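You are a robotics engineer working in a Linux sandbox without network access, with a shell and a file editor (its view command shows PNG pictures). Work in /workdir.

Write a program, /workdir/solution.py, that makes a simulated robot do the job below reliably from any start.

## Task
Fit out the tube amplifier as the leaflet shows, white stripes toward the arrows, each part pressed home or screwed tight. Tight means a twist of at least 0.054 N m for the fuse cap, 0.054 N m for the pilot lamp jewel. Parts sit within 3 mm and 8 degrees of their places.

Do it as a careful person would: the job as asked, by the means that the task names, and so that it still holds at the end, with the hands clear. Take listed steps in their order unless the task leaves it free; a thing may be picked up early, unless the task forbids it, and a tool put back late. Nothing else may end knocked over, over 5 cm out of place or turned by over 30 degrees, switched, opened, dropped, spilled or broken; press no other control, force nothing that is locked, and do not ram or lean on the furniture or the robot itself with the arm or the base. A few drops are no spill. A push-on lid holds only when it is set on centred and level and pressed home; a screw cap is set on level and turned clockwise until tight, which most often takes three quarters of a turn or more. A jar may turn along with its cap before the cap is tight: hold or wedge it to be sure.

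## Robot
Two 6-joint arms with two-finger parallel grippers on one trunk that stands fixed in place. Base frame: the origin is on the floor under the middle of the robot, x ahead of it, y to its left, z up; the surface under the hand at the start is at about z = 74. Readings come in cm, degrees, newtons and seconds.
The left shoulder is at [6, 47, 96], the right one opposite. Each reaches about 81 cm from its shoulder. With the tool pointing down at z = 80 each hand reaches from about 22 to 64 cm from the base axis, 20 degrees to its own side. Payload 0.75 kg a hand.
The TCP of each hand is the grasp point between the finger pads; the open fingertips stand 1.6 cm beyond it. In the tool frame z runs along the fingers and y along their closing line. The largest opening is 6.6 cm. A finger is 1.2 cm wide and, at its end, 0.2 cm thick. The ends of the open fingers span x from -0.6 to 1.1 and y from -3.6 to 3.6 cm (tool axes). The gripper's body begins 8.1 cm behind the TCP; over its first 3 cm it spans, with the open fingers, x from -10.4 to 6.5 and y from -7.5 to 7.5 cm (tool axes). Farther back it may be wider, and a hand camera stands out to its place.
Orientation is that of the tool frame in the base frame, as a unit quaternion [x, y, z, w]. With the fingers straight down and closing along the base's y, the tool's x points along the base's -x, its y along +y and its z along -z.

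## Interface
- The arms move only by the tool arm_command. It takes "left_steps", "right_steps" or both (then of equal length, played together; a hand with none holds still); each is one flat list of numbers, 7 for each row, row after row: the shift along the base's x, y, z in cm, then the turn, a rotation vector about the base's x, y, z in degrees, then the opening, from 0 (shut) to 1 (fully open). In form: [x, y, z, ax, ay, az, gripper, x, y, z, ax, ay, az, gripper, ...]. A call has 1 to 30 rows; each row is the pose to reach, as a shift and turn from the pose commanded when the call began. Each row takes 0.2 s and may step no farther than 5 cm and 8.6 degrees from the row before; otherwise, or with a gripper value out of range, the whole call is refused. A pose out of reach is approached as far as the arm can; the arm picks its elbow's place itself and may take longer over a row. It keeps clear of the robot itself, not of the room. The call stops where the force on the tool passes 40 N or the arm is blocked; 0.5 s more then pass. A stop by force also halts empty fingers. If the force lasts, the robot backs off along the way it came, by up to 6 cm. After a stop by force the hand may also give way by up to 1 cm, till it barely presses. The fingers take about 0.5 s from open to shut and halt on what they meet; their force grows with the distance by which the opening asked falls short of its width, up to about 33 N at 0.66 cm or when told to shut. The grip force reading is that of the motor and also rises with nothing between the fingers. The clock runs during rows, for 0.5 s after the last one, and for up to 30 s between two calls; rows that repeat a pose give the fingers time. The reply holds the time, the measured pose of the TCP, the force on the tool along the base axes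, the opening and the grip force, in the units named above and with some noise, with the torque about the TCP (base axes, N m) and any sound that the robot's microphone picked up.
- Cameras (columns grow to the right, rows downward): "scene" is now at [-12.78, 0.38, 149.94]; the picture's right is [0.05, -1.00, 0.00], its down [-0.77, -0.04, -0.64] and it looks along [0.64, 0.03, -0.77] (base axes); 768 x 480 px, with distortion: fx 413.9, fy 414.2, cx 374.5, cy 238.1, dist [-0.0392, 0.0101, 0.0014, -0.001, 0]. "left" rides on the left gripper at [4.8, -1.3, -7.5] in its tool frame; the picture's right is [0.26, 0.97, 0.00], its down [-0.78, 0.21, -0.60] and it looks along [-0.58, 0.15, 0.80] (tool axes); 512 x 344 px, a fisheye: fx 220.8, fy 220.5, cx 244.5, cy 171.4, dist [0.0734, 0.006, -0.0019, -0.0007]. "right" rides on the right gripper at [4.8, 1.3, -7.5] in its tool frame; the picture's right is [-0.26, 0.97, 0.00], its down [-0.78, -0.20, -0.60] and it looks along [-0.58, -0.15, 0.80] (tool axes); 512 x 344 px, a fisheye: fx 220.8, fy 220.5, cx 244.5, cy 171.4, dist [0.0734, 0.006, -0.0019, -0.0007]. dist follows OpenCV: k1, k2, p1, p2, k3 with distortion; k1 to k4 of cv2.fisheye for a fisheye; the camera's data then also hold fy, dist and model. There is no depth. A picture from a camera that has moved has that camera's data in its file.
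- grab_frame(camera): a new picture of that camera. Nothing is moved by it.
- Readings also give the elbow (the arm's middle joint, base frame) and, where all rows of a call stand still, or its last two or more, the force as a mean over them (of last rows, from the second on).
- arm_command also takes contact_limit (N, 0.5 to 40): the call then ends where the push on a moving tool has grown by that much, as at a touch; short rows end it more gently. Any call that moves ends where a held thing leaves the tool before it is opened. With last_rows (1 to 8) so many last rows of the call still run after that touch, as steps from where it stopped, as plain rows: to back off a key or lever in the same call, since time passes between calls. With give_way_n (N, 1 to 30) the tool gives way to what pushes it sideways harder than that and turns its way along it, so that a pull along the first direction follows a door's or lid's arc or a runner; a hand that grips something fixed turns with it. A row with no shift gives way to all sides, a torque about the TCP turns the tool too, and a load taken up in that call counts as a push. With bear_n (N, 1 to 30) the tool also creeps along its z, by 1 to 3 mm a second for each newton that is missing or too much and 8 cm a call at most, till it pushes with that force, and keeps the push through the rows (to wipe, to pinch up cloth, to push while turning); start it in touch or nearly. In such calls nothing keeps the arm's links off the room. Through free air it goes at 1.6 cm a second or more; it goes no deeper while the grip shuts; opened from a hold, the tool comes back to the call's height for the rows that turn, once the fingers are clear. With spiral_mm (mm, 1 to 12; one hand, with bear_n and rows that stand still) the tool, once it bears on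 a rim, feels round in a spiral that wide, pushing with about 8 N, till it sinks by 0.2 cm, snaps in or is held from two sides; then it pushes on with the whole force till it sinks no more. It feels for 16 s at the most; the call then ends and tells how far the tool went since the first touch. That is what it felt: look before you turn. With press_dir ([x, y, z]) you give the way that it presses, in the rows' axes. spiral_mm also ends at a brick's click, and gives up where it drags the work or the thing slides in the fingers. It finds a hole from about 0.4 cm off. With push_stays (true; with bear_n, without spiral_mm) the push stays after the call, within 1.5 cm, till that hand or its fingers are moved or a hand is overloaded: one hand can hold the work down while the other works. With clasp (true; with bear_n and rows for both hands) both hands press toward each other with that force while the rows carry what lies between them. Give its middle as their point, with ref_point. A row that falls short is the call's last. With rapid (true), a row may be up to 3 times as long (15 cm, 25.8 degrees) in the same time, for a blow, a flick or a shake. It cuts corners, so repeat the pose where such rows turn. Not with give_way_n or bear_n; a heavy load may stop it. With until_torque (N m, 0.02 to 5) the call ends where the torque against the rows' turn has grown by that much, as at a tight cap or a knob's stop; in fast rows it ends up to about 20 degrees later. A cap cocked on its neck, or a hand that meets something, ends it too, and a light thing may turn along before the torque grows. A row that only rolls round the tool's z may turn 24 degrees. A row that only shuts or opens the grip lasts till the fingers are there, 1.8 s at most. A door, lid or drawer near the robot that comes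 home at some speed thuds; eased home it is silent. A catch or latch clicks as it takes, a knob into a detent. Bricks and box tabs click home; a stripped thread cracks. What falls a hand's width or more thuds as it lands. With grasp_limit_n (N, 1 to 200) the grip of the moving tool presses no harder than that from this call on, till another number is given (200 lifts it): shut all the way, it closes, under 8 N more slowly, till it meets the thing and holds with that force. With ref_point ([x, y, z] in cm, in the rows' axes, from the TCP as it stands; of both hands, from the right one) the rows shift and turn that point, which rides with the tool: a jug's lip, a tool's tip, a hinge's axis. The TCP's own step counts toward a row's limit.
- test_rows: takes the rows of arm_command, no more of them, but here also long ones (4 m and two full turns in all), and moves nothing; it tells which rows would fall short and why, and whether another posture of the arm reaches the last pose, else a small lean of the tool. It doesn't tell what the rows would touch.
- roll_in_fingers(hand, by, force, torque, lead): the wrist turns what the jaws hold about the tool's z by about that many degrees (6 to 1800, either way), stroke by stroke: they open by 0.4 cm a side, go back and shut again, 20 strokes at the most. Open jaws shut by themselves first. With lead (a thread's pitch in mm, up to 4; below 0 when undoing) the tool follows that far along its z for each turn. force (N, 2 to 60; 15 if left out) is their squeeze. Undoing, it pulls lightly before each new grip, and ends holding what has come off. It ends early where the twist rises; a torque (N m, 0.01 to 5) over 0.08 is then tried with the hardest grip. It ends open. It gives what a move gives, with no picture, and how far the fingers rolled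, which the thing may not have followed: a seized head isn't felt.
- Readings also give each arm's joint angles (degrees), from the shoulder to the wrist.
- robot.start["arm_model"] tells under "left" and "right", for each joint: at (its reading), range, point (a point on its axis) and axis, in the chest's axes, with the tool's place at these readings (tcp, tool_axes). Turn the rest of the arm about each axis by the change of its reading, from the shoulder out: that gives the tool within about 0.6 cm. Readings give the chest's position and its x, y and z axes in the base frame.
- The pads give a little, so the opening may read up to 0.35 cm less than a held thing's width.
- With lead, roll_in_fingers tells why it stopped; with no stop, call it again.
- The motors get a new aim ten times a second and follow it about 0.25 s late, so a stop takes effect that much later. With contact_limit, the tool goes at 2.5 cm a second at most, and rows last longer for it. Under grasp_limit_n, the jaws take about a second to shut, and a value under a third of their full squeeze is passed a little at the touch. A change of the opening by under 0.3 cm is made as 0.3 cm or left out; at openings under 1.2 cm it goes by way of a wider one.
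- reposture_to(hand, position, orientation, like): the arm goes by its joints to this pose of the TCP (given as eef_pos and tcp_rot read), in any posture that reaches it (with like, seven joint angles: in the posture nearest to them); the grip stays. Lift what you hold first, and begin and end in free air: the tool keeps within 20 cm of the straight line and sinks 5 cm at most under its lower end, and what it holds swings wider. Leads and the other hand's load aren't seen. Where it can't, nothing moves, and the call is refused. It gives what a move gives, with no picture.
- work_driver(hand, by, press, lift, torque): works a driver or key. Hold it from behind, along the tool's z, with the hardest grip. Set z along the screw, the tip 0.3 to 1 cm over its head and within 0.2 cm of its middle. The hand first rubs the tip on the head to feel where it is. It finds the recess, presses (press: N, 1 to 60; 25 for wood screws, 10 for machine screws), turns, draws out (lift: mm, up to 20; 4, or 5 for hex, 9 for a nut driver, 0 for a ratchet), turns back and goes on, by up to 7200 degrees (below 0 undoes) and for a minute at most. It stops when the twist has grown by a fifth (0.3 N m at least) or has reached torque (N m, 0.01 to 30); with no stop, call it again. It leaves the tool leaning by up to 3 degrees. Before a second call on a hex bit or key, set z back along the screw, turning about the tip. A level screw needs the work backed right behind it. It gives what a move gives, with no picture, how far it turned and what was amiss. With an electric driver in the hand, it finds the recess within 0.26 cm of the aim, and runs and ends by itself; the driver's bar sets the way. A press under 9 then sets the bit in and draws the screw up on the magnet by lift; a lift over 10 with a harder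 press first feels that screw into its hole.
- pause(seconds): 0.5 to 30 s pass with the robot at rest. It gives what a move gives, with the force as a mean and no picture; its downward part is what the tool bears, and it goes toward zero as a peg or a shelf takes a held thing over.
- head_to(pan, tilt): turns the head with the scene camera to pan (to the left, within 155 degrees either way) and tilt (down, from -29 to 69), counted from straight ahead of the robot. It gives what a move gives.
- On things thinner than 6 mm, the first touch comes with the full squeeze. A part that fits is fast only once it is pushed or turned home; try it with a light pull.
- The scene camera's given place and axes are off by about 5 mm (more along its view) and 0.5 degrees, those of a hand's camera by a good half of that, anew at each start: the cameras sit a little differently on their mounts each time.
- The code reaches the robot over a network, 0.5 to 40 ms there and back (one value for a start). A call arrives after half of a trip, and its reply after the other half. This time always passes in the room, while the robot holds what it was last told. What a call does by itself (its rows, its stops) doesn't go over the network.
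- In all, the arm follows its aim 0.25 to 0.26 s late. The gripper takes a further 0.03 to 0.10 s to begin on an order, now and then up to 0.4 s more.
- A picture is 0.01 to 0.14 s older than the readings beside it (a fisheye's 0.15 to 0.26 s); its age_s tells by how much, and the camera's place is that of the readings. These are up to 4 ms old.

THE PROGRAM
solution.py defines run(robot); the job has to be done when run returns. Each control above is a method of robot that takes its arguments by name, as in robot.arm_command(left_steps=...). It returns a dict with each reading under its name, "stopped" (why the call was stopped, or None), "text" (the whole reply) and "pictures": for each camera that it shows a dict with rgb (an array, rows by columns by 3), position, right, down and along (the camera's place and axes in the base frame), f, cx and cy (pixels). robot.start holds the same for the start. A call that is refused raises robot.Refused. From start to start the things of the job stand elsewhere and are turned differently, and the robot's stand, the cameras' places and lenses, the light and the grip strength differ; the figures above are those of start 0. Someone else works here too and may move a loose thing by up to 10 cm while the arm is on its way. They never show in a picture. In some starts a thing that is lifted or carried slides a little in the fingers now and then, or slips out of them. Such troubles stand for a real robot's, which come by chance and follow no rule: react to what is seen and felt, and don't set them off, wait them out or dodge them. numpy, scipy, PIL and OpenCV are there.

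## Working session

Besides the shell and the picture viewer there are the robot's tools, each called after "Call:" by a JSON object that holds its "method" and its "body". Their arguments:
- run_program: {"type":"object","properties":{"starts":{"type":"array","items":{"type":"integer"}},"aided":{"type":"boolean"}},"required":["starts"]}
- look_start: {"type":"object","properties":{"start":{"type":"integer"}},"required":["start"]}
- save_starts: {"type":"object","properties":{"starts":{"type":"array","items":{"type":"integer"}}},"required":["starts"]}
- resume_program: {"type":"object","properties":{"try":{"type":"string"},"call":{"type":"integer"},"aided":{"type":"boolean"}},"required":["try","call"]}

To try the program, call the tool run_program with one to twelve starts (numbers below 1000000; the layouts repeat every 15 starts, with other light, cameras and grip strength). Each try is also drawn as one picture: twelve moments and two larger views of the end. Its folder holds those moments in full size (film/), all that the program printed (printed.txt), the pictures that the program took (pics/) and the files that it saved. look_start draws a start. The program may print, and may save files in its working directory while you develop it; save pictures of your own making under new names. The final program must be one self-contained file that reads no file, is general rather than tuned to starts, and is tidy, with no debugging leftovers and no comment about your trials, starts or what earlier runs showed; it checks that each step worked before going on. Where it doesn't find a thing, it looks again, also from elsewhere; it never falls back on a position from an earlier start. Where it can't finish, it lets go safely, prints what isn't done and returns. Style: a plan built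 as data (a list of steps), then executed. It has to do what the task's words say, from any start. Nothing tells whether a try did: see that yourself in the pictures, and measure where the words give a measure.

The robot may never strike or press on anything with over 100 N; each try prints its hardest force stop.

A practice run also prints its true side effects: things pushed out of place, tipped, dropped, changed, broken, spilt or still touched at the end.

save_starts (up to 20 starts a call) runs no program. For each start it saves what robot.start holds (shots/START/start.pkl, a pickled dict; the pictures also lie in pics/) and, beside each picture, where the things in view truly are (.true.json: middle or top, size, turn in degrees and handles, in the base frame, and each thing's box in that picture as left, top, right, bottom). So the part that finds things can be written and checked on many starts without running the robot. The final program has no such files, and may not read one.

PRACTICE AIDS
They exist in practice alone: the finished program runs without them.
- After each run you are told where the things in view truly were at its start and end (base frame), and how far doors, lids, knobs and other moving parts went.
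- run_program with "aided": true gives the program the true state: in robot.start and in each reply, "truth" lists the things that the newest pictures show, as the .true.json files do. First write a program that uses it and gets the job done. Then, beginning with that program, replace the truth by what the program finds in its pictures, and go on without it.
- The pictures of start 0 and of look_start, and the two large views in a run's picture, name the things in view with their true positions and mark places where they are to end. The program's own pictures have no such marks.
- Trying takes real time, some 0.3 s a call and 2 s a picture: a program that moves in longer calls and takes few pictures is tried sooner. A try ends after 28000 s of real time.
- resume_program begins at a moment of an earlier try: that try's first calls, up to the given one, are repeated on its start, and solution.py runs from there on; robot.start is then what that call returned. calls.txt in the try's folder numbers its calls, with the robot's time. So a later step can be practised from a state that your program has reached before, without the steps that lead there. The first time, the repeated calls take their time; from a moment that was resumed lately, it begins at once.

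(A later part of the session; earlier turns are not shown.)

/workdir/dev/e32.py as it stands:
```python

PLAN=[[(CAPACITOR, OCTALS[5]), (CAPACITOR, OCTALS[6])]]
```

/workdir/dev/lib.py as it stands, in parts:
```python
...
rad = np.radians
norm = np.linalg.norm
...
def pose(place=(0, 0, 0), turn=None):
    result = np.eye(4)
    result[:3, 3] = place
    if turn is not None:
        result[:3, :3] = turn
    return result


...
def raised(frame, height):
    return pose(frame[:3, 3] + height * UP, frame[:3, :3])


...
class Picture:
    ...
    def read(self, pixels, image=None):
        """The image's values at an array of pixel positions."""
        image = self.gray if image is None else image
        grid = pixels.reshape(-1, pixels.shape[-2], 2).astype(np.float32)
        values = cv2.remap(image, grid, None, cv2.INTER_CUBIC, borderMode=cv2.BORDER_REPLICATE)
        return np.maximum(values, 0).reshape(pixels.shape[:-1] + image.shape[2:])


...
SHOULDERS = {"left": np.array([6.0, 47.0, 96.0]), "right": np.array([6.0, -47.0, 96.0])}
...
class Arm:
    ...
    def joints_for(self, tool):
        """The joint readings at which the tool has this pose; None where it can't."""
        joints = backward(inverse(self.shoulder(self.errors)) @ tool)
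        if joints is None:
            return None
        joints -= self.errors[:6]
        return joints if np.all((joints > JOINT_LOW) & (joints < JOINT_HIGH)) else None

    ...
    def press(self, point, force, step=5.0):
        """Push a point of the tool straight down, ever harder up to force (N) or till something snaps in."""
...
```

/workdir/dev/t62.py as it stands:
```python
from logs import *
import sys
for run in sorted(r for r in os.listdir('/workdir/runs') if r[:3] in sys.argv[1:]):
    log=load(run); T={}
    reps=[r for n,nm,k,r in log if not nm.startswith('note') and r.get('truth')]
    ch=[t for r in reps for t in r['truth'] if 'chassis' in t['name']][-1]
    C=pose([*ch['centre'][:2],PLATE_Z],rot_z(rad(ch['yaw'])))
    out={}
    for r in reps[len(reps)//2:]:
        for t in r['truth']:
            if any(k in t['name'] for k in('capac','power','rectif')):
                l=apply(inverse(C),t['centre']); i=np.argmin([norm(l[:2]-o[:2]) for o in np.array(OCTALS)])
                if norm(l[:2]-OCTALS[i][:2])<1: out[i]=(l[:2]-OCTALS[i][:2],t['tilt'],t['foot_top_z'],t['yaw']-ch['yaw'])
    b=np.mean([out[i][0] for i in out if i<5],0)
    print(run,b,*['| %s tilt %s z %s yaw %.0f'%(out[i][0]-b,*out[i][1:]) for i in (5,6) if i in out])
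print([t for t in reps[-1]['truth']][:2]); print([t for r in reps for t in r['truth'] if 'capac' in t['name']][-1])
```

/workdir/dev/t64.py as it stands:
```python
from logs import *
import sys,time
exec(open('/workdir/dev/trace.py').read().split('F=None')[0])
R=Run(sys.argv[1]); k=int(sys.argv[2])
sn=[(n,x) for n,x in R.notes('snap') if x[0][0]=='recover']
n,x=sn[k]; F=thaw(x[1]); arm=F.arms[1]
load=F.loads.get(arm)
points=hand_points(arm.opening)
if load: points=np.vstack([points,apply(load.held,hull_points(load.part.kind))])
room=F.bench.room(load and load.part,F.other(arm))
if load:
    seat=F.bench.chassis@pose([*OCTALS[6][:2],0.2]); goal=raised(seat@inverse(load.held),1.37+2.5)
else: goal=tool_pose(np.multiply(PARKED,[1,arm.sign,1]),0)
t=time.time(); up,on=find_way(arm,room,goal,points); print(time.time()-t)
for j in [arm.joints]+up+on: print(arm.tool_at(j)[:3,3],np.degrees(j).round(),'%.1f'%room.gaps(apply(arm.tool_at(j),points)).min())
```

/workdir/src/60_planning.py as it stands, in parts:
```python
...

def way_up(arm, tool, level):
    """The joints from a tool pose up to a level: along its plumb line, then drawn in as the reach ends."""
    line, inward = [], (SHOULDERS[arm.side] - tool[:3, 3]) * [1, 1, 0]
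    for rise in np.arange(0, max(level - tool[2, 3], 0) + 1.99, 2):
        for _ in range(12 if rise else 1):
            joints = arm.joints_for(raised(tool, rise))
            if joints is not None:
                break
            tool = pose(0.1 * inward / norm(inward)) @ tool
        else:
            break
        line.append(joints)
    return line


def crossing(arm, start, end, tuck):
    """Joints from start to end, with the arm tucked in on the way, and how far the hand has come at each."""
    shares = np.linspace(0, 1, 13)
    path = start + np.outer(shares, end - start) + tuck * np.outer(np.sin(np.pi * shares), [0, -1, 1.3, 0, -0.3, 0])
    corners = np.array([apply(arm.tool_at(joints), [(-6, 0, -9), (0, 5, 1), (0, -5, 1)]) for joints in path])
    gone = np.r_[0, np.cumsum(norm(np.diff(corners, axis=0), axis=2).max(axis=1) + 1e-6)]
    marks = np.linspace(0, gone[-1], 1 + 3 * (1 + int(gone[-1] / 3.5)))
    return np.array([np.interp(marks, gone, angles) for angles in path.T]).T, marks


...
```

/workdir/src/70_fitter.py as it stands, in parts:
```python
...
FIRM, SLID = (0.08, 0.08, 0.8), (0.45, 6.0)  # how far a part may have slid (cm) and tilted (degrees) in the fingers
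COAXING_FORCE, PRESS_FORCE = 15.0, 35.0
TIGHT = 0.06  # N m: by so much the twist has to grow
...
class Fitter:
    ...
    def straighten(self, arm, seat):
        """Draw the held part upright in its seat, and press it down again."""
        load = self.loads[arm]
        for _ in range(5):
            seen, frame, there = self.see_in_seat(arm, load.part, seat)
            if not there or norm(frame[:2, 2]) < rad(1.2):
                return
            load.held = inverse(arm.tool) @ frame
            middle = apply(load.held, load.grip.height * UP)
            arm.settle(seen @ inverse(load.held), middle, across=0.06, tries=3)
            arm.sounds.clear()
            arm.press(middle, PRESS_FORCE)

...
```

```bash
cd /workdir && python3 - <<'E'
p='src/60_planning.py'
s=open(p).read()
old=s[s.index('def way_up('):s.index('def crossing(')]
new='''def way_up(arm, tool, level):
    """The joints from a tool pose up to a level: along its plumb line, then drawn in as the elbow gets straight."""
    line, inward = [], (SHOULDERS[arm.side] - tool[:3, 3]) * [1, 1, 0]
    for rise in np.arange(0, max(level - tool[2, 3], 0) + 1.99, 2):
        for _ in range(12 if line else 1):
            joints = arm.joints_for(raised(tool, rise))
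            if joints is not None and (not line or joints[2] > min(line[0][2], rad(28))):
                break
            tool = pose(0.1 * inward / norm(inward)) @ tool
        else:
            break
        line.append(joints)
    return line


'''
s=s.replace(old,new)
open(p,'w').write(s)
E
./build.sh dev/trace.py dev/go_on.py dev/e32.py; python3 dev/t64.py 038_start104 0 | head -12; python3 dev/t64.py 038_start104 -1 | head -8;  python3 dev/t64.py 038_start95 0 | head -12; python3 dev/t62.py 038 2>/dev/null | head -6; grep -h -A1 "stops so far" runs/038*/trace.txt | cut -c1-150; grep -h "rocks fit\|END fit" runs/038*/trace.txt | cut -c1-150
```

```text
0.06885719299316406
[ 65.1  -42.67  86.02] [  8.  52.  45. -10.  75.  65.] 1.9
[ 65.1  -42.67  88.02] [  8.  52.  43. -10.  78.  65.] 2.0
[ 65.1  -42.67  90.02] [  8.  51.  40. -10.  81.  64.] 2.0
[ 65.1  -42.67  92.02] [  8.  52.  35. -10.  85.  63.] 2.0
[ 65.1  -42.67  94.02] [  8.  53.  29. -10.  90.  62.] 2.6
[ 64.5  -42.71  96.02] [  8.  51.  28. -10.  92.  62.] 3.0
[ 63.7  -42.77  98.02] [  8.  49.  29. -10.  94.  62.] 3.9
[ 62.9  -42.83 100.02] [  8.  47.  29. -10.  96.  61.] 5.5
[ 62.01 -42.89 102.02] [  8.  45.  29. -10.  98.  61.] 20.1
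[ 62.01 -42.89 102.02] [  8.  45.  29. -10.  98.  61.] 20.1
[ 61.74 -39.95 101.87] [ 11.  44.  31. -10.  97.  59.] 19.9
0.015970945358276367
[ 64.8  -42.79  84.34] [ 4. 64. 25.  0. 91. 78.] 0.4
[ 64.4  -42.82  86.34] [ 4. 62. 26.  0. 92. 78.] 1.0
[ 64.   -42.85  88.34] [ 4. 59. 26.  0. 94. 78.] 3.0
[ 63.6  -42.87  90.34] [ 4. 58. 25.  0. 96. 78.] 3.8
[ 63.11 -42.91  92.34] [ 4. 56. 25.  0. 99. 78.] 4.9
[ 62.41 -42.96  94.34] [  4.  54.  26.   0. 100.  78.] 19.2
[ 61.81 -43.    96.34] [  4.  52.  25.   0. 102.  78.] 21.2
0.08106565475463867
[ 65.4  -40.61  86.05] [ 10.  55.  40. -12.  81.  63.] 1.9
[ 65.4  -40.61  88.05] [ 10.  55.  37. -12.  84.  63.] 2.0
[ 65.4  -40.61  90.05] [ 10.  55.  33. -11.  88.  62.] 2.0
[ 65.3  -40.62  92.05] [ 10.  55.  29. -11.  92.  61.] 2.1
[ 64.8  -40.67  94.05] [ 10.  53.  28. -11.  94.  61.] 2.7
[ 64.11 -40.75  96.05] [ 10.  51.  29. -12.  96.  60.] 3.3
[ 63.41 -40.82  98.05] [ 10.  49.  28. -12.  98.  60.] 4.3
[ 62.52 -40.92 100.05] [ 10.  47.  29. -12. 100.  60.] 6.0
[ 62.52 -40.92 100.05] [ 10.  47.  29. -12. 100.  60.] 6.0
[ 61.92 -37.98 100.1 ] [ 13.  45.  32. -12.  99.  59.] 4.9
[ 61.15 -35.09 100.15] [ 16.  44.  34. -11.  97.  59.] 4.8
038_start100 nan | [nan nan] tilt 0 z [79.8, 88.7] yaw 0 | [nan nan] tilt 1 z [79.8, 88.8] yaw 1
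038_start104 nan | [nan nan] tilt 0 z [79.8, 88.7] yaw -1
038_start88 nan | [nan nan] tilt 0 z [79.8, 88.7] yaw -1 | [nan nan] tilt 0 z [79.8, 88.7] yaw 0
038_start95 nan | [nan nan] tilt 0 z [79.8, 88.7] yaw 1 | [nan nan] tilt 0 z [79.8, 88.7] yaw -1
038_start97 nan | [nan nan] tilt 1 z [79.8, 88.8] yaw -1 | [nan nan] tilt 0 z [79.8, 88.7] yaw -1
038_start98 nan | [nan nan] tilt 0 z [79.8, 88.7] yaw 1 | [nan nan] tilt 1 z [79.8, 88.7] yaw 0
   [146] stops so far: 1, the hardest at 40 N | stopped in row 3 (right hand): the force on the tool passed its limit at 40 N (the readings are from a
[147]  pressed [12.14 -4.53 -0.13] yaw -0.3 tilt [ 1.  -0.8] []
--
   [80] stops so far: 1, the hardest at 40 N | stopped in row 4 (right hand): the force on the tool passed its limit at 40 N (the readings are from af
[81]  pressed [14.42  0.67  0.13] yaw -0.4 tilt [-0.3  1.3] []
[94]  rocks fit 0.63 [-0.09 -0.03  0.22] tilt [-0.47 -0.2 ] marks 15 TRUE d [ 0.05 -0.32  0.  ] yaw 0 tilt 0
[97]  END fit 0.61 [-0.06 -0.05  0.16] tilt 0.5 marks 16 TRUE d [ 0.05 -0.32  0.  ] yaw 0 tilt 0
[138]  rocks fit 0.72 [-0.01  0.02  0.09] tilt [-1.56 -1.65] marks 22 TRUE d [ 0.06 -0.41  0.  ] yaw 0 tilt 2
[148]  rocks fit 0.73 [-0.03  0.01  0.04] tilt [-0.5  -0.79] marks 22 TRUE d [ 0.08 -0.31  0.  ] yaw 1 tilt 1
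[151]  END fit 0.73 [-0.02  0.02  0.06] tilt 1.0 marks 24 TRUE d [ 0.08 -0.31  0.  ] yaw 1 tilt 1
[71]  rocks fit 0.62 [-0.09  0.06  0.2 ] tilt [ 1.67 -0.58] marks None TRUE d [ 0.   -0.01  0.  ] yaw -1 tilt 2
[82]  rocks fit 0.62 [-0.01  0.05  0.13] tilt [-0.99  0.25] marks None TRUE d [-0.01 -0.21  0.  ] yaw -1 tilt 0
[85]  END fit 0.67 [-0.02  0.06  0.11] tilt 0.5 marks None TRUE d [-0.01 -0.21  0.  ] yaw -1 tilt 0
[77]  rocks fit 0.65 [-0.1   0.01  0.19] tilt [2.2  0.53] marks None TRUE d [ 0.07 -0.06  0.  ] yaw 0 tilt 3
[89]  rocks fit 0.66 [-0.07  0.03  0.1 ] tilt [-0.61  0.28] marks None TRUE d [ 0.06 -0.26  0.  ] yaw -1 tilt 0
[92]  END fit 0.67 [-0.05  0.03  0.12] tilt 0.5 marks None TRUE d [ 0.06 -0.26  0.  ] yaw -1 tilt 0
[122]  rocks fit 0.69 [-0.05  0.    0.17] tilt [2.29 0.38] marks 20 TRUE d [-0.01  0.06  0.  ] yaw 0 tilt 3
[134]  rocks fit 0.67 [-0.03 -0.   -0.01] tilt [ 0.16 -0.11] marks 22 TRUE d [ 0.08 -0.15  0.  ] yaw 0 tilt 0
[137]  END fit 0.74 [-0.02  0.    0.08] tilt 0.2 marks 22 TRUE d [ 0.08 -0.15  0.  ] yaw 0 tilt 0
[82]  rocks fit 0.73 [-0.07  0.02  0.2 ] tilt [ 0.67 -1.95] marks None TRUE d [ 0.18 -0.09  0.  ] yaw 0 tilt 2
[93]  rocks fit 0.69 [-0.05  0.01  0.13] tilt [-0.39  0.07] marks None TRUE d [-0.02 -0.09  0.  ] yaw 1 tilt 0
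[96]  END fit 0.78 [-0.06  0.    0.1 ] tilt 0.1 marks None TRUE d [-0.02 -0.09  0.  ] yaw 1 tilt 0
[163]  rocks fit 0.69 [-0.09  0.03  0.21] tilt [2.71 0.53] marks 13 TRUE d [0.06 0.03 0.  ] yaw -1 tilt 3
[174]  rocks fit 0.71 [-0.07  0.02  0.11] tilt [-0.3   0.19] marks 14 TRUE d [ 0.07 -0.17  0.  ] yaw -1 tilt 0
[177]  END fit 0.74 [-0.06  0.02  0.09] tilt 0.1 marks 10 TRUE d [ 0.07 -0.17  0.  ] yaw -1 tilt 0
[77]  rocks fit 0.73 [-0.06  0.06  0.18] tilt [0.9  0.66] marks None TRUE d [ 0.  -0.3  0. ] yaw -1 tilt 2
[80]  END fit 0.79 [-0.03  0.04  0.18] tilt 1.4 marks None TRUE d [ 0.  -0.3  0. ] yaw -1 tilt 2
[109]  rocks fit 0.75 [-0.08 -0.02  0.04] tilt [1.96 1.06] marks 22 TRUE d [-0.1 -0.3  0. ] yaw 0 tilt 2
[121]  rocks fit 0.74 [-0.07 -0.   -0.  ] tilt [-0.09  0.08] marks 21 TRUE d [ 0.  -0.4  0. ] yaw -1 tilt 0
[124]  END fit 0.78 [-0.06  0.    0.06] tilt 0.4 marks 26 TRUE d [ 0.  -0.4  0. ] yaw -1 tilt 0
[101]  rocks fit 0.71 [-0.1   0.03  0.25] tilt [2.78 0.14] marks None TRUE d [ 0.04 -0.11  0.  ] yaw 0 tilt 3
[112]  rocks fit 0.70 [-0.07  0.03  0.14] tilt [-0.31  0.24] marks None TRUE d [ 0.03 -0.31  0.  ] yaw 1 tilt 0
[115]  END fit 0.79 [-0.05  0.01  0.1 ] tilt 0.2 marks None TRUE d [ 0.03 -0.31  0.  ] yaw 1 tilt 0
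[144]  rocks fit 0.77 [-0.05  0.01  0.1 ] tilt [2.12 0.48] marks 17 TRUE d [-0.05 -0.13  0.  ] yaw 1 tilt 2
[156]  rocks fit 0.73 [-0.03  0.01  0.1 ] tilt [-0.78 -0.04] marks 17 TRUE d [ 0.04 -0.33  0.  ] yaw 0 tilt 1
[159]  END fit 0.78 [-0.03  0.01  0.09] tilt 0.4 marks 19 TRUE d [ 0.04 -0.33  0.  ] yaw 0 tilt 1
```

```bash
cd /workdir && python3 - <<'E'
p='src/70_fitter.py'
s=open(p).read()
s=s.replace("COAXING_FORCE, PRESS_FORCE = 15.0, 35.0","COAXING_FORCE, SEATING_FORCE, PRESS_FORCE = 15.0, 30.0, 35.0")
s=s.replace("arm.press(middle, PRESS_FORCE)","arm.press(middle, SEATING_FORCE)")
open(p,'w').write(s)
E
./build.sh dev/trace.py dev/go_on.py; rm -rf dev/src_039; cp -r src dev/src_039; df -h /workdir | tail -1; du -sh runs
```

```text
/dev/vda        252G  5.3G   76G   7% /
3.7G	runs
```

Call:
{"method": "run_program", "body": {"starts": [105,106,107,108,109,110,111,112,113,114,115,116], "aided": true}}

```text
start 105: the program ran to its end; ended at 1721 s after 1086 calls; force stops 0; side effects: none; picture: runs/039_start105/film.png
truly, at the start (base frame, cm): amplifier chassis middle [47.4, 8.9, 80.1], turned -89.0 degrees; power tube middle [66.8, 47.5, 80.2], turned -79.0 degrees; power tube middle [65.8, 41.1, 80.2], turned -134.0 degrees; power tube middle [64.9, 34.8, 80.2], turned -99.0 degrees; power tube middle [60.8, 48.3, 80.2], turned -44.0 degrees; rectifier tube middle [69.7, -23.5, 81.0], turned -112.0 degrees; plug-in capacitor middle [69.3, -16.7, 79.2], turned -57.0 degrees; plug-in capacitor middle [70.1, -29.7, 79.2], turned -137.0 degrees; preamp tube middle [59.9, 42.0, 78.3], turned -119.0 degrees; tube shield middle [28.8, 26.9, 77.1], turned -113.0 degrees; control knob middle [34.4, -13.6, 75.0], turned -103.0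 degrees; preamp tube middle [58.9, 35.7, 78.3], turned -59.0 degrees; tube shield middle [46.5, 42.5, 77.1], turned -65.0 degrees; control knob middle [53.8, -27.0, 75.0], turned -65.0 degrees; preamp tube middle [53.4, 36.5, 78.3], turned -89.0 degrees; tube shield middle [42.9, 31.2, 77.1], turned -113.0 degrees
truly, at the end (base frame, cm): amplifier chassis middle [47.4, 8.9, 80.1], turned -89.0 degrees; power tube middle [48.2, 11.8, 85.3], turned -89.0 degrees; power tube middle [48.0, 23.4, 85.3], turned -88.0 degrees; power tube middle [48.1, 17.6, 85.3], turned -89.0 degrees; power tube middle [48.3, 6.0, 85.3], turned -88.0 degrees; rectifier tube middle [48.4, 0.2, 86.0], turned -92.0 degrees; plug-in capacitor middle [43.0, -3.4, 84.3], turned -92.0 degrees; plug-in capacitor middle [48.4, -5.6, 84.3], turned -88.0 degrees; tube shield middle [42.7, 14.6, 82.8], turned 129.0 degrees; control knob middle [38.6, 0.3, 80.9], turned -8.0 degrees; tube shield middle [42.8, 8.8, 82.8], turned 134.0 degrees; control knob middle [38.6, -5.7, 80.9], turned 79.0 degrees; tube shield middle [42.7, 20.4, 82.8], turned 2.0 degrees; control knob middle [38.5, 6.3, 80.9], turned 76.0 degrees; fuse cap middle [42.9, 3.0, 82.1], turned 84.0 degrees; pilot lamp jewel middle [38.0, 23.8, 81.0], turned 151.0 degrees
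All parts are fitted.
real time 2325, cpu 47, calls 1086

start 106: the program ran to its end; ended at 1733 s after 1091 calls; force stops 0; side effects: none; picture: runs/039_start106/film.png
truly, at the start (base frame, cm): amplifier chassis middle [55.1, 1.3, 80.1], turned -90.0 degrees; power tube middle [62.0, 37.1, 80.2], turned -69.0 degrees; power tube middle [62.1, 30.7, 80.2], turned -124.0 degrees; power tube middle [62.3, 24.3, 80.2], turned -89.0 degrees; power tube middle [56.0, 36.9, 80.2], turned -34.0 degrees; rectifier tube middle [66.6, -35.0, 81.0], turned -120.0 degrees; plug-in capacitor middle [67.2, -28.2, 79.2], turned -65.0 degrees; plug-in capacitor middle [66.0, -41.1, 79.2], turned -145.0 degrees; preamp tube middle [56.1, 30.5, 78.3], turned -109.0 degrees; tube shield middle [32.4, 12.0, 77.1], turned -125.0 degrees; control knob middle [34.2, -19.8, 75.0], turned -114.0 degrees; preamp tube middle [56.3, 24.1, 78.3], turned -49.0 degrees; tube shield middle [35.6, 20.4, 77.1], turned -74.0 degrees; control knob middle [52.9, -32.1, 75.0], turned -124.0 degrees; preamp tube middle [50.7, 24.0, 78.3], turned -79.0 degrees; tube shield middle [29.8, 25.0, 77.1], turned -98.0 degrees
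truly, at the end (base frame, cm): amplifier chassis middle [55.1, 1.3, 80.1], turned -90.0 degrees; power tube middle [55.9, 10.0, 85.3], turned -89.0 degrees; power tube middle [56.0, -1.6, 85.3], turned -90.0 degrees; power tube middle [55.9, 4.2, 85.3], turned -90.0 degrees; power tube middle [55.9, 15.8, 85.3], turned -91.0 degrees; rectifier tube middle [56.0, -7.4, 86.0], turned -91.0 degrees; plug-in capacitor middle [50.6, -10.9, 84.3], turned -90.0 degrees; plug-in capacitor middle [55.9, -13.2, 84.3], turned -89.0 degrees; tube shield middle [50.5, 1.3, 82.8], turned 31.0 degrees; control knob middle [46.2, -13.2, 80.9], turned 11.0 degrees; tube shield middle [50.5, 7.1, 82.8], turned 76.0 degrees; control knob middle [46.2, -1.2, 80.9], turned 51.0 degrees; tube shield middle [50.5, 12.9, 82.8], turned 130.0 degrees; control knob middle [46.2, -7.2, 80.9], turned 22.0 degrees; fuse cap middle [50.6, -4.5, 82.1], turned 70.0 degrees; pilot lamp jewel middle [45.9, 16.3, 81.0], turned 128.0 degrees
All parts are fitted.
real time 2213, cpu 46, calls 1091

start 107: the program ran to its end; ended at 2098 s after 1389 calls; force stops 2, the hardest at 40 N; side effects: none; picture: runs/039_start107/film.png
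truly, at the start (base frame, cm): amplifier chassis middle [55.7, 9.6, 80.1], turned -84.0 degrees; power tube middle [65.2, 48.9, 80.2], turned -90.0 degrees; power tube middle [63.0, 42.9, 80.2], turned -145.0 degrees; power tube middle [60.8, 36.9, 80.2], turned -110.0 degrees; power tube middle [59.6, 51.0, 80.2], turned -55.0 degrees; rectifier tube middle [67.1, -25.9, 81.0], turned -124.0 degrees; plug-in capacitor middle [68.2, -19.2, 79.2], turned -69.0 degrees; preamp tube middle [57.4, 45.0, 78.3], turned -130.0 degrees; tube shield middle [31.3, 26.9, 77.1], turned -89.0 degrees; control knob middle [29.6, -8.5, 75.0], turned -93.0 degrees; preamp tube middle [55.2, 38.9, 78.3], turned -70.0 degrees; tube shield middle [37.3, 33.5, 77.1], turned -96.0 degrees; control knob middle [28.7, -15.3, 75.0], turned -65.0 degrees; preamp tube middle [49.9, 40.8, 78.3], turned -100.0 degrees; tube shield middle [32.2, 44.4, 77.1], turned -59.0 degrees; control knob middle [34.9, -20.4, 75.0], turned -86.0 degrees
truly, at the end (base frame, cm): amplifier chassis middle [55.7, 9.6, 80.1], turned -84.0 degrees; power tube middle [56.8, 6.8, 85.3], turned -84.0 degrees; power tube middle [55.0, 24.1, 85.3], turned -83.0 degrees; power tube middle [55.6, 18.3, 85.3], turned -84.0 degrees; power tube middle [56.2, 12.5, 85.3], turned -83.0 degrees; rectifier tube middle [57.4, 1.0, 86.0], turned -81.0 degrees; plug-in capacitor middle [58.0, -4.8, 84.3], turned -86.0 degrees; plug-in capacitor middle [52.4, -3.0, 84.3], turned -86.0 degrees; preamp tube middle [50.5, 14.9, 82.7], turned -85.0 degrees; tube shield middle [50.5, 14.9, 82.8], turned 150.0 degrees; control knob middle [47.0, 6.2, 80.9], turned 24.0 degrees; tube shield middle [51.1, 9.1, 82.8], turned 126.0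 degrees; control knob middle [48.2, -5.8, 80.9], turned 64.0 degrees; tube shield middle [49.9, 20.7, 82.8], turned 151.0 degrees; control knob middle [47.6, 0.2, 80.9], turned 37.0 degrees; fuse cap middle [51.7, 3.3, 82.1], turned 167.0 degrees
fit: the right arm was stopped: stopped in row 8 (right hand): the force on the tool passed its limit at 40 N (the readings are from after the stop); the commanded pose is now the measured one
All parts are fitted.
real time 2746, cpu 50, calls 1389

start 108: the program ran to its end; ended at 1542 s after 976 calls; force stops 0; side effects: none; picture: runs/039_start108/film.png
truly, at the start (base frame, cm): amplifier chassis middle [50.4, -0.7, 80.1], turned -77.0 degrees; power tube middle [59.4, 40.9, 80.2], turned -73.0 degrees; power tube middle [59.0, 34.5, 80.2], turned -128.0 degrees; power tube middle [58.7, 28.2, 80.2], turned -93.0 degrees; power tube middle [53.4, 41.3, 80.2], turned -38.0 degrees; rectifier tube middle [58.9, -32.5, 81.0], turned -120.0 degrees; plug-in capacitor middle [59.4, -25.8, 79.2], turned -65.0 degrees; plug-in capacitor middle [58.3, -38.7, 79.2], turned -145.0 degrees; preamp tube middle [53.0, 34.9, 78.3], turned -113.0 degrees; tube shield middle [30.5, 19.2, 77.1], turned -59.0 degrees; control knob middle [29.0, -13.0, 75.0], turned -74.0 degrees; preamp tube middle [52.7, 28.5, 78.3], turned -53.0 degrees; tube shield middle [39.2, 25.5, 77.1], turned -85.0 degrees; control knob middle [38.5, -27.4, 75.0], turned -88.0 degrees; preamp tube middle [47.1, 28.8, 78.3], turned -83.0 degrees; tube shield middle [30.8, 34.4, 77.1], turned -74.0 degrees
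truly, at the end (base frame, cm): amplifier chassis middle [50.4, -0.7, 80.1], turned -77.0 degrees; power tube middle [49.2, 8.0, 85.3], turned -76.0 degrees; power tube middle [51.8, -3.3, 85.3], turned -78.0 degrees; power tube middle [50.5, 2.3, 85.3], turned -76.0 degrees; power tube middle [47.9, 13.6, 85.3], turned -75.0 degrees; rectifier tube middle [53.1, -9.0, 86.0], turned -77.0 degrees; plug-in capacitor middle [48.6, -13.6, 84.3], turned -79.0 degrees; plug-in capacitor middle [54.4, -14.6, 84.3], turned -78.0 degrees; tube shield middle [44.6, 3.9, 82.8], turned -171.0 degrees; control knob middle [42.2, -5.1, 80.9], turned 68.0 degrees; tube shield middle [45.9, -1.7, 82.8], turned 141.0 degrees; control knob middle [43.5, -11.0, 80.9], turned 43.0 degrees; tube shield middle [43.3, 9.6, 82.8], turned 155.0 degrees; control knob middle [44.9, -16.8, 80.9], turned 59.0 degrees; fuse cap middle [47.2, -7.4, 82.1], turned 59.0 degrees; pilot lamp jewel middle [38.1, 11.9, 81.0], turned 148.0 degrees
All parts are fitted.
real time 2115, cpu 49, calls 976

start 109: the program ran to its end; ended at 1554 s after 960 calls; force stops 0; side effects: none; picture: runs/039_start109/film.png
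truly, at the start (base frame, cm): amplifier chassis middle [49.8, -2.7, 80.1], turned -89.0 degrees; power tube middle [66.0, 39.0, 80.2], turned -87.0 degrees; power tube middle [64.2, 32.9, 80.2], turned -142.0 degrees; power tube middle [62.4, 26.7, 80.2], turned -107.0 degrees; power tube middle [60.3, 40.7, 80.2], turned -52.0 degrees; rectifier tube middle [59.6, -35.6, 81.0], turned -108.0 degrees; plug-in capacitor middle [58.8, -28.9, 79.2], turned -53.0 degrees; plug-in capacitor middle [60.3, -41.8, 79.2], turned -133.0 degrees; preamp tube middle [58.5, 34.6, 78.3], turned -127.0 degrees; tube shield middle [39.7, 24.0, 77.1], turned -105.0 degrees; control knob middle [29.2, -13.6, 75.0], turned -65.0 degrees; preamp tube middle [56.6, 28.4, 78.3], turned -67.0 degrees; tube shield middle [34.6, 15.3, 77.1], turned -114.0 degrees; control knob middle [38.7, -25.6, 75.0], turned -102.0 degrees; preamp tube middle [51.3, 30.0, 78.3], turned -97.0 degrees; tube shield middle [32.2, 26.9, 77.1], turned -117.0 degrees
truly, at the end (base frame, cm): amplifier chassis middle [49.8, -2.7, 80.1], turned -89.0 degrees; power tube middle [50.7, -5.6, 85.3], turned -89.0 degrees; power tube middle [50.3, 11.8, 85.3], turned -89.0 degrees; power tube middle [50.4, 6.0, 85.3], turned -88.0 degrees; power tube middle [50.6, 0.2, 85.3], turned -89.0 degrees; rectifier tube middle [50.8, -11.4, 86.0], turned -89.0 degrees; plug-in capacitor middle [45.5, -15.0, 84.3], turned -90.0 degrees; plug-in capacitor middle [51.0, -17.2, 84.3], turned -90.0 degrees; tube shield middle [45.2, -2.8, 82.8], turned 111.0 degrees; control knob middle [40.9, -5.4, 80.9], turned 62.0 degrees; tube shield middle [45.0, 8.8, 82.8], turned 55.0 degrees; control knob middle [41.2, -17.4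, 80.9], turned 120.0 degrees; tube shield middle [45.1, 3.0, 82.8], turned 117.0 degrees; control knob middle [41.0, -11.4, 80.9], turned -53.0 degrees; fuse cap middle [45.4, -8.6, 82.1], turned 124.0 degrees; pilot lamp jewel middle [40.3, 12.0, 81.0], turned 145.0 degrees
fit: the fuse cap is not where it was
All parts are fitted.
real time 1893, cpu 48, calls 960

start 110: the program ran to its end; ended at 1639 s after 1004 calls; force stops 0; side effects: none; picture: runs/039_start110/film.png
truly, at the start (base frame, cm): amplifier chassis middle [51.3, -0.8, 80.1], turned -92.0 degrees; glass fuse middle [58.3, -31.9, 76.0], turned -84.0 degrees; power tube middle [57.3, 43.2, 80.2], turned -35.0 degrees; power tube middle [61.0, 38.0, 80.2], turned -90.0 degrees; power tube middle [64.7, 32.8, 80.2], turned -55.0 degrees; power tube middle [52.4, 39.8, 80.2], turned 0.0 degrees; rectifier tube middle [64.4, -34.7, 81.0], turned -109.0 degrees; plug-in capacitor middle [63.6, -27.9, 79.2], turned -54.0 degrees; plug-in capacitor middle [65.0, -40.8, 79.2], turned -134.0 degrees; preamp tube middle [56.1, 34.5, 78.3], turned -75.0 degrees; tube shield middle [38.0, 22.9, 77.1], turned -98.0 degrees; control knob middle [31.4, -23.4, 75.0], turned -125.0 degrees; preamp tube middle [59.8, 29.3, 78.3], turned -15.0 degrees; tube shield middle [37.3, 28.4, 77.1], turned -115.0 degrees; control knob middle [39.8, -31.2, 75.0], turned -86.0 degrees; preamp tube middle [55.2, 26.1, 78.3], turned -45.0 degrees
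truly, at the end (base frame, cm): amplifier chassis middle [51.3, -0.8, 80.1], turned -92.0 degrees; power tube middle [52.4, 7.8, 85.3], turned -92.0 degrees; power tube middle [52.0, -3.8, 85.3], turned -92.0 degrees; power tube middle [52.2, 2.0, 85.3], turned -92.0 degrees; power tube middle [52.6, 13.6, 85.3], turned -92.0 degrees; rectifier tube middle [51.9, -9.6, 86.0], turned -92.0 degrees; plug-in capacitor middle [46.3, -12.9, 84.3], turned -92.0 degrees; plug-in capacitor middle [51.7, -15.4, 84.3], turned -94.0 degrees; tube shield middle [46.7, -0.7, 82.8], turned 48.0 degrees; control knob middle [41.9, -15.0, 80.9], turned 122.0 degrees; tube shield middle [47.1, 10.9, 82.8], turned 27.0 degrees; control knob middle [42.1, -9.0, 80.9], turned -32.0 degrees; tube shield middle [46.9, 5.1, 82.8], turned 78.0 degrees; control knob middle [42.3, -3.1, 80.9], turned 140.0 degrees; fuse cap middle [46.6, -6.5, 82.1], turned 33.0 degrees; pilot lamp jewel middle [42.6, 14.4, 81.0], turned 77.0 degrees
fit: the knob is not where it was
All parts are fitted.
real time 2041, cpu 48, calls 1004

start 111: the program ran to its end; ended at 1609 s after 1001 calls; force stops 0; side effects: none; picture: runs/039_start111/film.png
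truly, at the start (base frame, cm): amplifier chassis middle [49.9, -1.2, 80.1], turned -86.0 degrees; power tube middle [59.1, 40.5, 80.2], turned -47.0 degrees; power tube middle [61.5, 34.6, 80.2], turned -102.0 degrees; power tube middle [64.0, 28.7, 80.2], turned -67.0 degrees; power tube middle [53.5, 38.2, 80.2], turned -12.0 degrees; rectifier tube middle [63.8, -31.8, 81.0], turned -116.0 degrees; plug-in capacitor middle [63.9, -25.0, 79.2], turned -61.0 degrees; plug-in capacitor middle [63.7, -38.0, 79.2], turned -141.0 degrees; preamp tube middle [56.0, 32.3, 78.3], turned -87.0 degrees; tube shield middle [36.1, 21.7, 77.1], turned -81.0 degrees; control knob middle [42.3, -24.6, 75.0], turned -105.0 degrees; preamp tube middle [58.4, 26.4, 78.3], turned -27.0 degrees; tube shield middle [40.0, 27.7, 77.1], turned -119.0 degrees; control knob middle [50.3, -34.9, 75.0], turned -113.0 degrees; preamp tube middle [53.3, 24.3, 78.3], turned -57.0 degrees; tube shield middle [29.7, 22.7, 77.1], turned -55.0 degrees
truly, at the end (base frame, cm): amplifier chassis middle [49.9, -1.2, 80.1], turned -86.0 degrees; power tube middle [50.1, 7.5, 85.3], turned -85.0 degrees; power tube middle [50.9, -4.0, 85.3], turned -86.0 degrees; power tube middle [50.5, 1.8, 85.3], turned -88.0 degrees; power tube middle [49.7, 13.3, 85.3], turned -87.0 degrees; rectifier tube middle [51.3, -9.8, 86.0], turned -86.0 degrees; plug-in capacitor middle [46.3, -13.7, 84.3], turned -87.0 degrees; plug-in capacitor middle [51.6, -15.6, 84.3], turned -87.0 degrees; tube shield middle [45.3, -1.5, 82.8], turned 147.0 degrees; control knob middle [41.9, -16.3, 80.9], turned 95.0 degrees; tube shield middle [44.9, 4.3, 82.8], turned 103.0 degrees; control knob middle [41.1, -4.3, 80.9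], turned 50.0 degrees; tube shield middle [44.5, 10.1, 82.8], turned -175.0 degrees; control knob middle [41.5, -10.3, 80.9], turned 16.0 degrees; fuse cap middle [45.7, -7.3, 82.1], turned 76.0 degrees; pilot lamp jewel middle [39.7, 13.2, 81.0], turned -169.0 degrees
All parts are fitted.
real time 2111, cpu 48, calls 1001

start 112: the program ran to its end; ended at 1601 s after 979 calls; force stops 0; side effects: none; picture: runs/039_start112/film.png
truly, at the start (base frame, cm): amplifier chassis middle [49.9, -0.5, 80.1], turned -90.0 degrees; power tube middle [64.6, 40.2, 80.2], turned -57.0 degrees; power tube middle [66.0, 33.9, 80.2], turned -112.0 degrees; power tube middle [67.4, 27.7, 80.2], turned -77.0 degrees; power tube middle [58.7, 38.8, 80.2], turned -22.0 degrees; rectifier tube middle [62.0, -35.3, 81.0], turned -110.0 degrees; plug-in capacitor middle [61.4, -28.5, 79.2], turned -55.0 degrees; plug-in capacitor middle [62.5, -41.5, 79.2], turned -135.0 degrees; preamp tube middle [60.2, 32.6, 78.3], turned -97.0 degrees; tube shield middle [38.2, 21.9, 77.1], turned -101.0 degrees; control knob middle [48.1, -22.3, 75.0], turned -109.0 degrees; preamp tube middle [61.6, 26.3, 78.3], turned -37.0 degrees; tube shield middle [39.2, 26.7, 77.1], turned -86.0 degrees; control knob middle [32.8, -19.8, 75.0], turned -81.0 degrees; preamp tube middle [56.1, 25.1, 78.3], turned -67.0 degrees; tube shield middle [46.3, 34.9, 77.1], turned -56.0 degrees
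truly, at the end (base frame, cm): amplifier chassis middle [49.9, -0.5, 80.1], turned -90.0 degrees; power tube middle [50.7, 2.4, 85.3], turned -90.0 degrees; power tube middle [50.6, -3.4, 85.3], turned -91.0 degrees; power tube middle [50.7, 14.0, 85.3], turned -88.0 degrees; power tube middle [50.7, 8.2, 85.3], turned -89.0 degrees; rectifier tube middle [50.6, -9.2, 86.0], turned -91.0 degrees; plug-in capacitor middle [45.1, -12.7, 84.3], turned -93.0 degrees; plug-in capacitor middle [50.5, -15.0, 84.3], turned -92.0 degrees; tube shield middle [45.3, 5.3, 82.8], turned 133.0 degrees; control knob middle [40.8, -15.0, 80.9], turned 106.0 degrees; tube shield middle [45.3, 11.1, 82.8], turned 63.0 degrees; control knob middle [40.8, -9.0, 80.9], turned 33.0 degrees; tube shield middle [45.3, -0.5, 82.8], turned 87.0 degrees; control knob middle [40.8, -3.0, 80.9], turned -175.0 degrees; fuse cap middle [45.2, -6.3, 82.1], turned 152.0 degrees; pilot lamp jewel middle [40.7, 14.5, 81.0], turned 108.0 degrees
All parts are fitted.
real time 2167, cpu 47, calls 979

start 113: the program ran to its end; ended at 1580 s after 980 calls; force stops 0; side effects: none; picture: runs/039_start113/film.png
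truly, at the start (base frame, cm): amplifier chassis middle [48.9, 0.3, 80.1], turned -88.0 degrees; glass fuse middle [55.4, -31.2, 76.0], turned -63.0 degrees; power tube middle [70.0, 39.1, 80.2], turned -77.0 degrees; power tube middle [69.1, 32.8, 80.2], turned -132.0 degrees; power tube middle [68.3, 26.4, 80.2], turned -97.0 degrees; power tube middle [64.0, 39.9, 80.2], turned -42.0 degrees; rectifier tube middle [62.0, -31.7, 81.0], turned -88.0 degrees; plug-in capacitor middle [58.9, -25.6, 79.2], turned -33.0 degrees; plug-in capacitor middle [64.7, -37.2, 79.2], turned -113.0 degrees; preamp tube middle [63.2, 33.6, 78.3], turned -117.0 degrees; tube shield middle [43.3, 22.1, 77.1], turned -66.0 degrees; control knob middle [38.0, -23.3, 75.0], turned -96.0 degrees; preamp tube middle [62.4, 27.2, 78.3], turned -57.0 degrees; tube shield middle [40.4, 27.5, 77.1], turned -88.0 degrees; control knob middle [43.6, -22.8, 75.0], turned -122.0 degrees; preamp tube middle [56.8, 27.9, 78.3], turned -87.0 degrees
truly, at the end (base frame, cm): amplifier chassis middle [48.9, 0.3, 80.1], turned -88.0 degrees; power tube middle [49.8, -2.6, 85.3], turned -88.0 degrees; power tube middle [49.2, 14.8, 85.3], turned -88.0 degrees; power tube middle [49.4, 9.0, 85.3], turned -88.0 degrees; power tube middle [49.6, 3.2, 85.3], turned -87.0 degrees; rectifier tube middle [50.0, -8.4, 86.0], turned -89.0 degrees; plug-in capacitor middle [44.7, -12.1, 84.3], turned -87.0 degrees; plug-in capacitor middle [50.1, -14.2, 84.3], turned -90.0 degrees; tube shield middle [43.9, 11.7, 82.8], turned 33.0 degrees; control knob middle [40.0, -2.5, 80.9], turned 119.0 degrees; tube shield middle [44.3, 0.1, 82.8], turned 57.0 degrees; control knob middle [40.4, -14.5, 80.9],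 turned 130.0 degrees; tube shield middle [44.1, 5.9, 82.8], turned 50.0 degrees; control knob middle [40.2, -8.5, 80.9], turned 1.0 degrees; fuse cap middle [44.5, -5.7, 82.1], turned 75.0 degrees; pilot lamp jewel middle [39.2, 15.0, 81.0], turned 139.0 degrees
All parts are fitted.
real time 2143, cpu 45, calls 980

start 114: the program ran to its end; ended at 1700 s after 1076 calls; force stops 0; side effects: none; picture: runs/039_start114/film.png
truly, at the start (base frame, cm): amplifier chassis middle [57.6, -3.0, 80.1], turned -94.0 degrees; power tube middle [59.7, 37.1, 80.2], turned -58.0 degrees; power tube middle [61.0, 30.8, 80.2], turned -113.0 degrees; power tube middle [62.4, 24.6, 80.2], turned -78.0 degrees; power tube middle [53.8, 35.8, 80.2], turned -23.0 degrees; rectifier tube middle [59.7, -36.9, 81.0], turned -105.0 degrees; plug-in capacitor middle [58.5, -30.2, 79.2], turned -50.0 degrees; plug-in capacitor middle [60.8, -43.0, 79.2], turned -130.0 degrees; preamp tube middle [55.2, 29.5, 78.3], turned -98.0 degrees; tube shield middle [31.7, 14.3, 77.1], turned -92.0 degrees; control knob middle [38.2, -15.9, 75.0], turned -92.0 degrees; preamp tube middle [56.5, 23.3, 78.3], turned -38.0 degrees; tube shield middle [38.8, 25.2, 77.1], turned -99.0 degrees; control knob middle [37.8, -24.1, 75.0], turned -114.0 degrees; preamp tube middle [51.1, 22.1, 78.3], turned -68.0 degrees; tube shield middle [32.6, 21.7, 77.1], turned -112.0 degrees
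truly, at the end (base frame, cm): amplifier chassis middle [57.6, -3.0, 80.1], turned -94.0 degrees; power tube middle [59.5, 11.4, 85.3], turned -95.0 degrees; power tube middle [58.6, -0.2, 85.3], turned -94.0 degrees; power tube middle [59.1, 5.6, 85.3], turned -95.0 degrees; power tube middle [58.2, -6.0, 85.3], turned -94.0 degrees; rectifier tube middle [57.7, -11.7, 86.0], turned -94.0 degrees; plug-in capacitor middle [52.1, -14.8, 84.3], turned -94.0 degrees; plug-in capacitor middle [57.3, -17.5, 84.3], turned -98.0 degrees; tube shield middle [53.0, -2.6, 82.8], turned 123.0 degrees; control knob middle [48.5, -4.8, 80.9], turned 41.0 degrees; tube shield middle [53.5, 3.1, 82.8], turned 121.0 degrees; control knob middle [48.0, -10.8, 80.9], turned -2.0 degrees; tube shield middle [53.9, 8.9, 82.8], turned 124.0 degrees; control knob middle [47.5, -16.8, 80.9], turned 56.0 degrees; fuse cap middle [52.6, -8.4, 82.1], turned 13.0 degrees; pilot lamp jewel middle [49.6, 12.7, 81.0], turned -143.0 degrees
All parts are fitted.
real time 2140, cpu 45, calls 1076

start 115: the program ran to its end; ended at 1579 s after 986 calls; force stops 0; side effects: none; picture: runs/039_start115/film.png
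truly, at the start (base frame, cm): amplifier chassis middle [58.1, -2.6, 80.1], turned -84.0 degrees; power tube middle [65.5, 39.2, 80.2], turned -63.0 degrees; power tube middle [66.3, 32.9, 80.2], turned -118.0 degrees; power tube middle [67.1, 26.5, 80.2], turned -83.0 degrees; power tube middle [59.6, 38.5, 80.2], turned -28.0 degrees; rectifier tube middle [63.2, -36.2, 81.0], turned -109.0 degrees; plug-in capacitor middle [62.4, -29.4, 79.2], turned -54.0 degrees; plug-in capacitor middle [63.9, -42.3, 79.2], turned -134.0 degrees; preamp tube middle [60.3, 32.2, 78.3], turned -103.0 degrees; tube shield middle [37.4, 23.8, 77.1], turned -57.0 degrees; control knob middle [32.8, -21.5, 75.0], turned -73.0 degrees; preamp tube middle [61.1, 25.8, 78.3], turned -43.0 degrees; tube shield middle [43.1, 19.9, 77.1], turned -73.0 degrees; control knob middle [46.7, -34.9, 75.0], turned -111.0 degrees; preamp tube middle [55.5, 25.1, 78.3], turned -73.0 degrees; tube shield middle [45.8, 28.5, 77.1], turned -88.0 degrees
truly, at the end (base frame, cm): amplifier chassis middle [58.1, -2.6, 80.1], turned -84.0 degrees; power tube middle [57.4, 11.9, 85.3], turned -82.0 degrees; power tube middle [58.6, 0.3, 85.3], turned -84.0 degrees; power tube middle [58.0, 6.1, 85.3], turned -83.0 degrees; power tube middle [59.1, -5.4, 85.3], turned -81.0 degrees; rectifier tube middle [59.7, -11.2, 86.0], turned -84.0 degrees; plug-in capacitor middle [54.7, -15.2, 84.3], turned -83.0 degrees; plug-in capacitor middle [60.4, -17.0, 84.3], turned -84.0 degrees; tube shield middle [52.3, 8.4, 82.8], turned 176.0 degrees; control knob middle [50.0, -12.0, 80.9], turned 120.0 degrees; tube shield middle [52.9, 2.7, 82.8], turned 132.0 degrees; control knob middle [49.4, -6.0, 80.9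], turned 135.0 degrees; tube shield middle [53.5, -3.1, 82.8], turned 111.0 degrees; control knob middle [50.6, -18.0, 80.9], turned 180.0 degrees; fuse cap middle [54.1, -8.9, 82.1], turned 93.0 degrees; pilot lamp jewel middle [47.4, 11.4, 81.0], turned -150.0 degrees
All parts are fitted.
real time 2045, cpu 41, calls 986

start 116: the program ran to its end; ended at 1697 s after 1080 calls; force stops 1, the hardest at 40 N; side effects: none; picture: runs/039_start116/film.png
truly, at the start (base frame, cm): amplifier chassis middle [55.0, -2.1, 80.1], turned -91.0 degrees; power tube middle [62.1, 37.1, 80.2], turned -76.0 degrees; power tube middle [61.4, 30.7, 80.2], turned -131.0 degrees; power tube middle [60.8, 24.3, 80.2], turned -96.0 degrees; power tube middle [56.1, 37.7, 80.2], turned -41.0 degrees; rectifier tube middle [59.1, -36.2, 81.0], turned -107.0 degrees; plug-in capacitor middle [58.2, -29.4, 79.2], turned -52.0 degrees; plug-in capacitor middle [59.9, -42.3, 79.2], turned -132.0 degrees; preamp tube middle [55.5, 31.3, 78.3], turned -116.0 degrees; tube shield middle [33.4, 16.8, 77.1], turned -115.0 degrees; control knob middle [34.0, -24.1, 75.0], turned -55.0 degrees; preamp tube middle [54.8, 25.0, 78.3], turned -56.0 degrees; tube shield middle [34.1, 29.9, 77.1], turned -77.0 degrees; control knob middle [27.3, -20.1, 75.0], turned -103.0 degrees; preamp tube middle [49.2, 25.5, 78.3], turned -86.0 degrees; tube shield middle [32.0, 22.4, 77.1], turned -75.0 degrees
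truly, at the end (base frame, cm): amplifier chassis middle [55.0, -2.1, 80.1], turned -91.0 degrees; power tube middle [56.0, 6.6, 85.3], turned -92.0 degrees; power tube middle [55.8, -5.0, 85.3], turned -92.0 degrees; power tube middle [55.9, 0.8, 85.3], turned -91.0 degrees; power tube middle [56.1, 12.4, 85.3], turned -92.0 degrees; rectifier tube middle [55.6, -10.8, 86.0], turned -91.0 degrees; plug-in capacitor middle [50.2, -14.2, 84.3], turned -92.0 degrees; plug-in capacitor middle [55.5, -16.6, 84.3], turned -92.0 degrees; tube shield middle [50.4, -2.0, 82.8], turned 29.0 degrees; control knob middle [46.0, -4.4, 80.9], turned 155.0 degrees; tube shield middle [50.7, 9.6, 82.8], turned 63.0 degrees; control knob middle [45.7, -16.4, 80.9], turned 125.0 degrees; tube shield middle [50.6, 3.8, 82.8], turned 75.0 degrees; control knob middle [45.8, -10.4, 80.9], turned 89.0 degrees; fuse cap middle [50.3, -7.8, 82.1], turned 101.0 degrees; pilot lamp jewel middle [46.2, 13.1, 81.0], turned -158.0 degrees
All parts are fitted.
real time 2212, cpu 47, calls 1080
```

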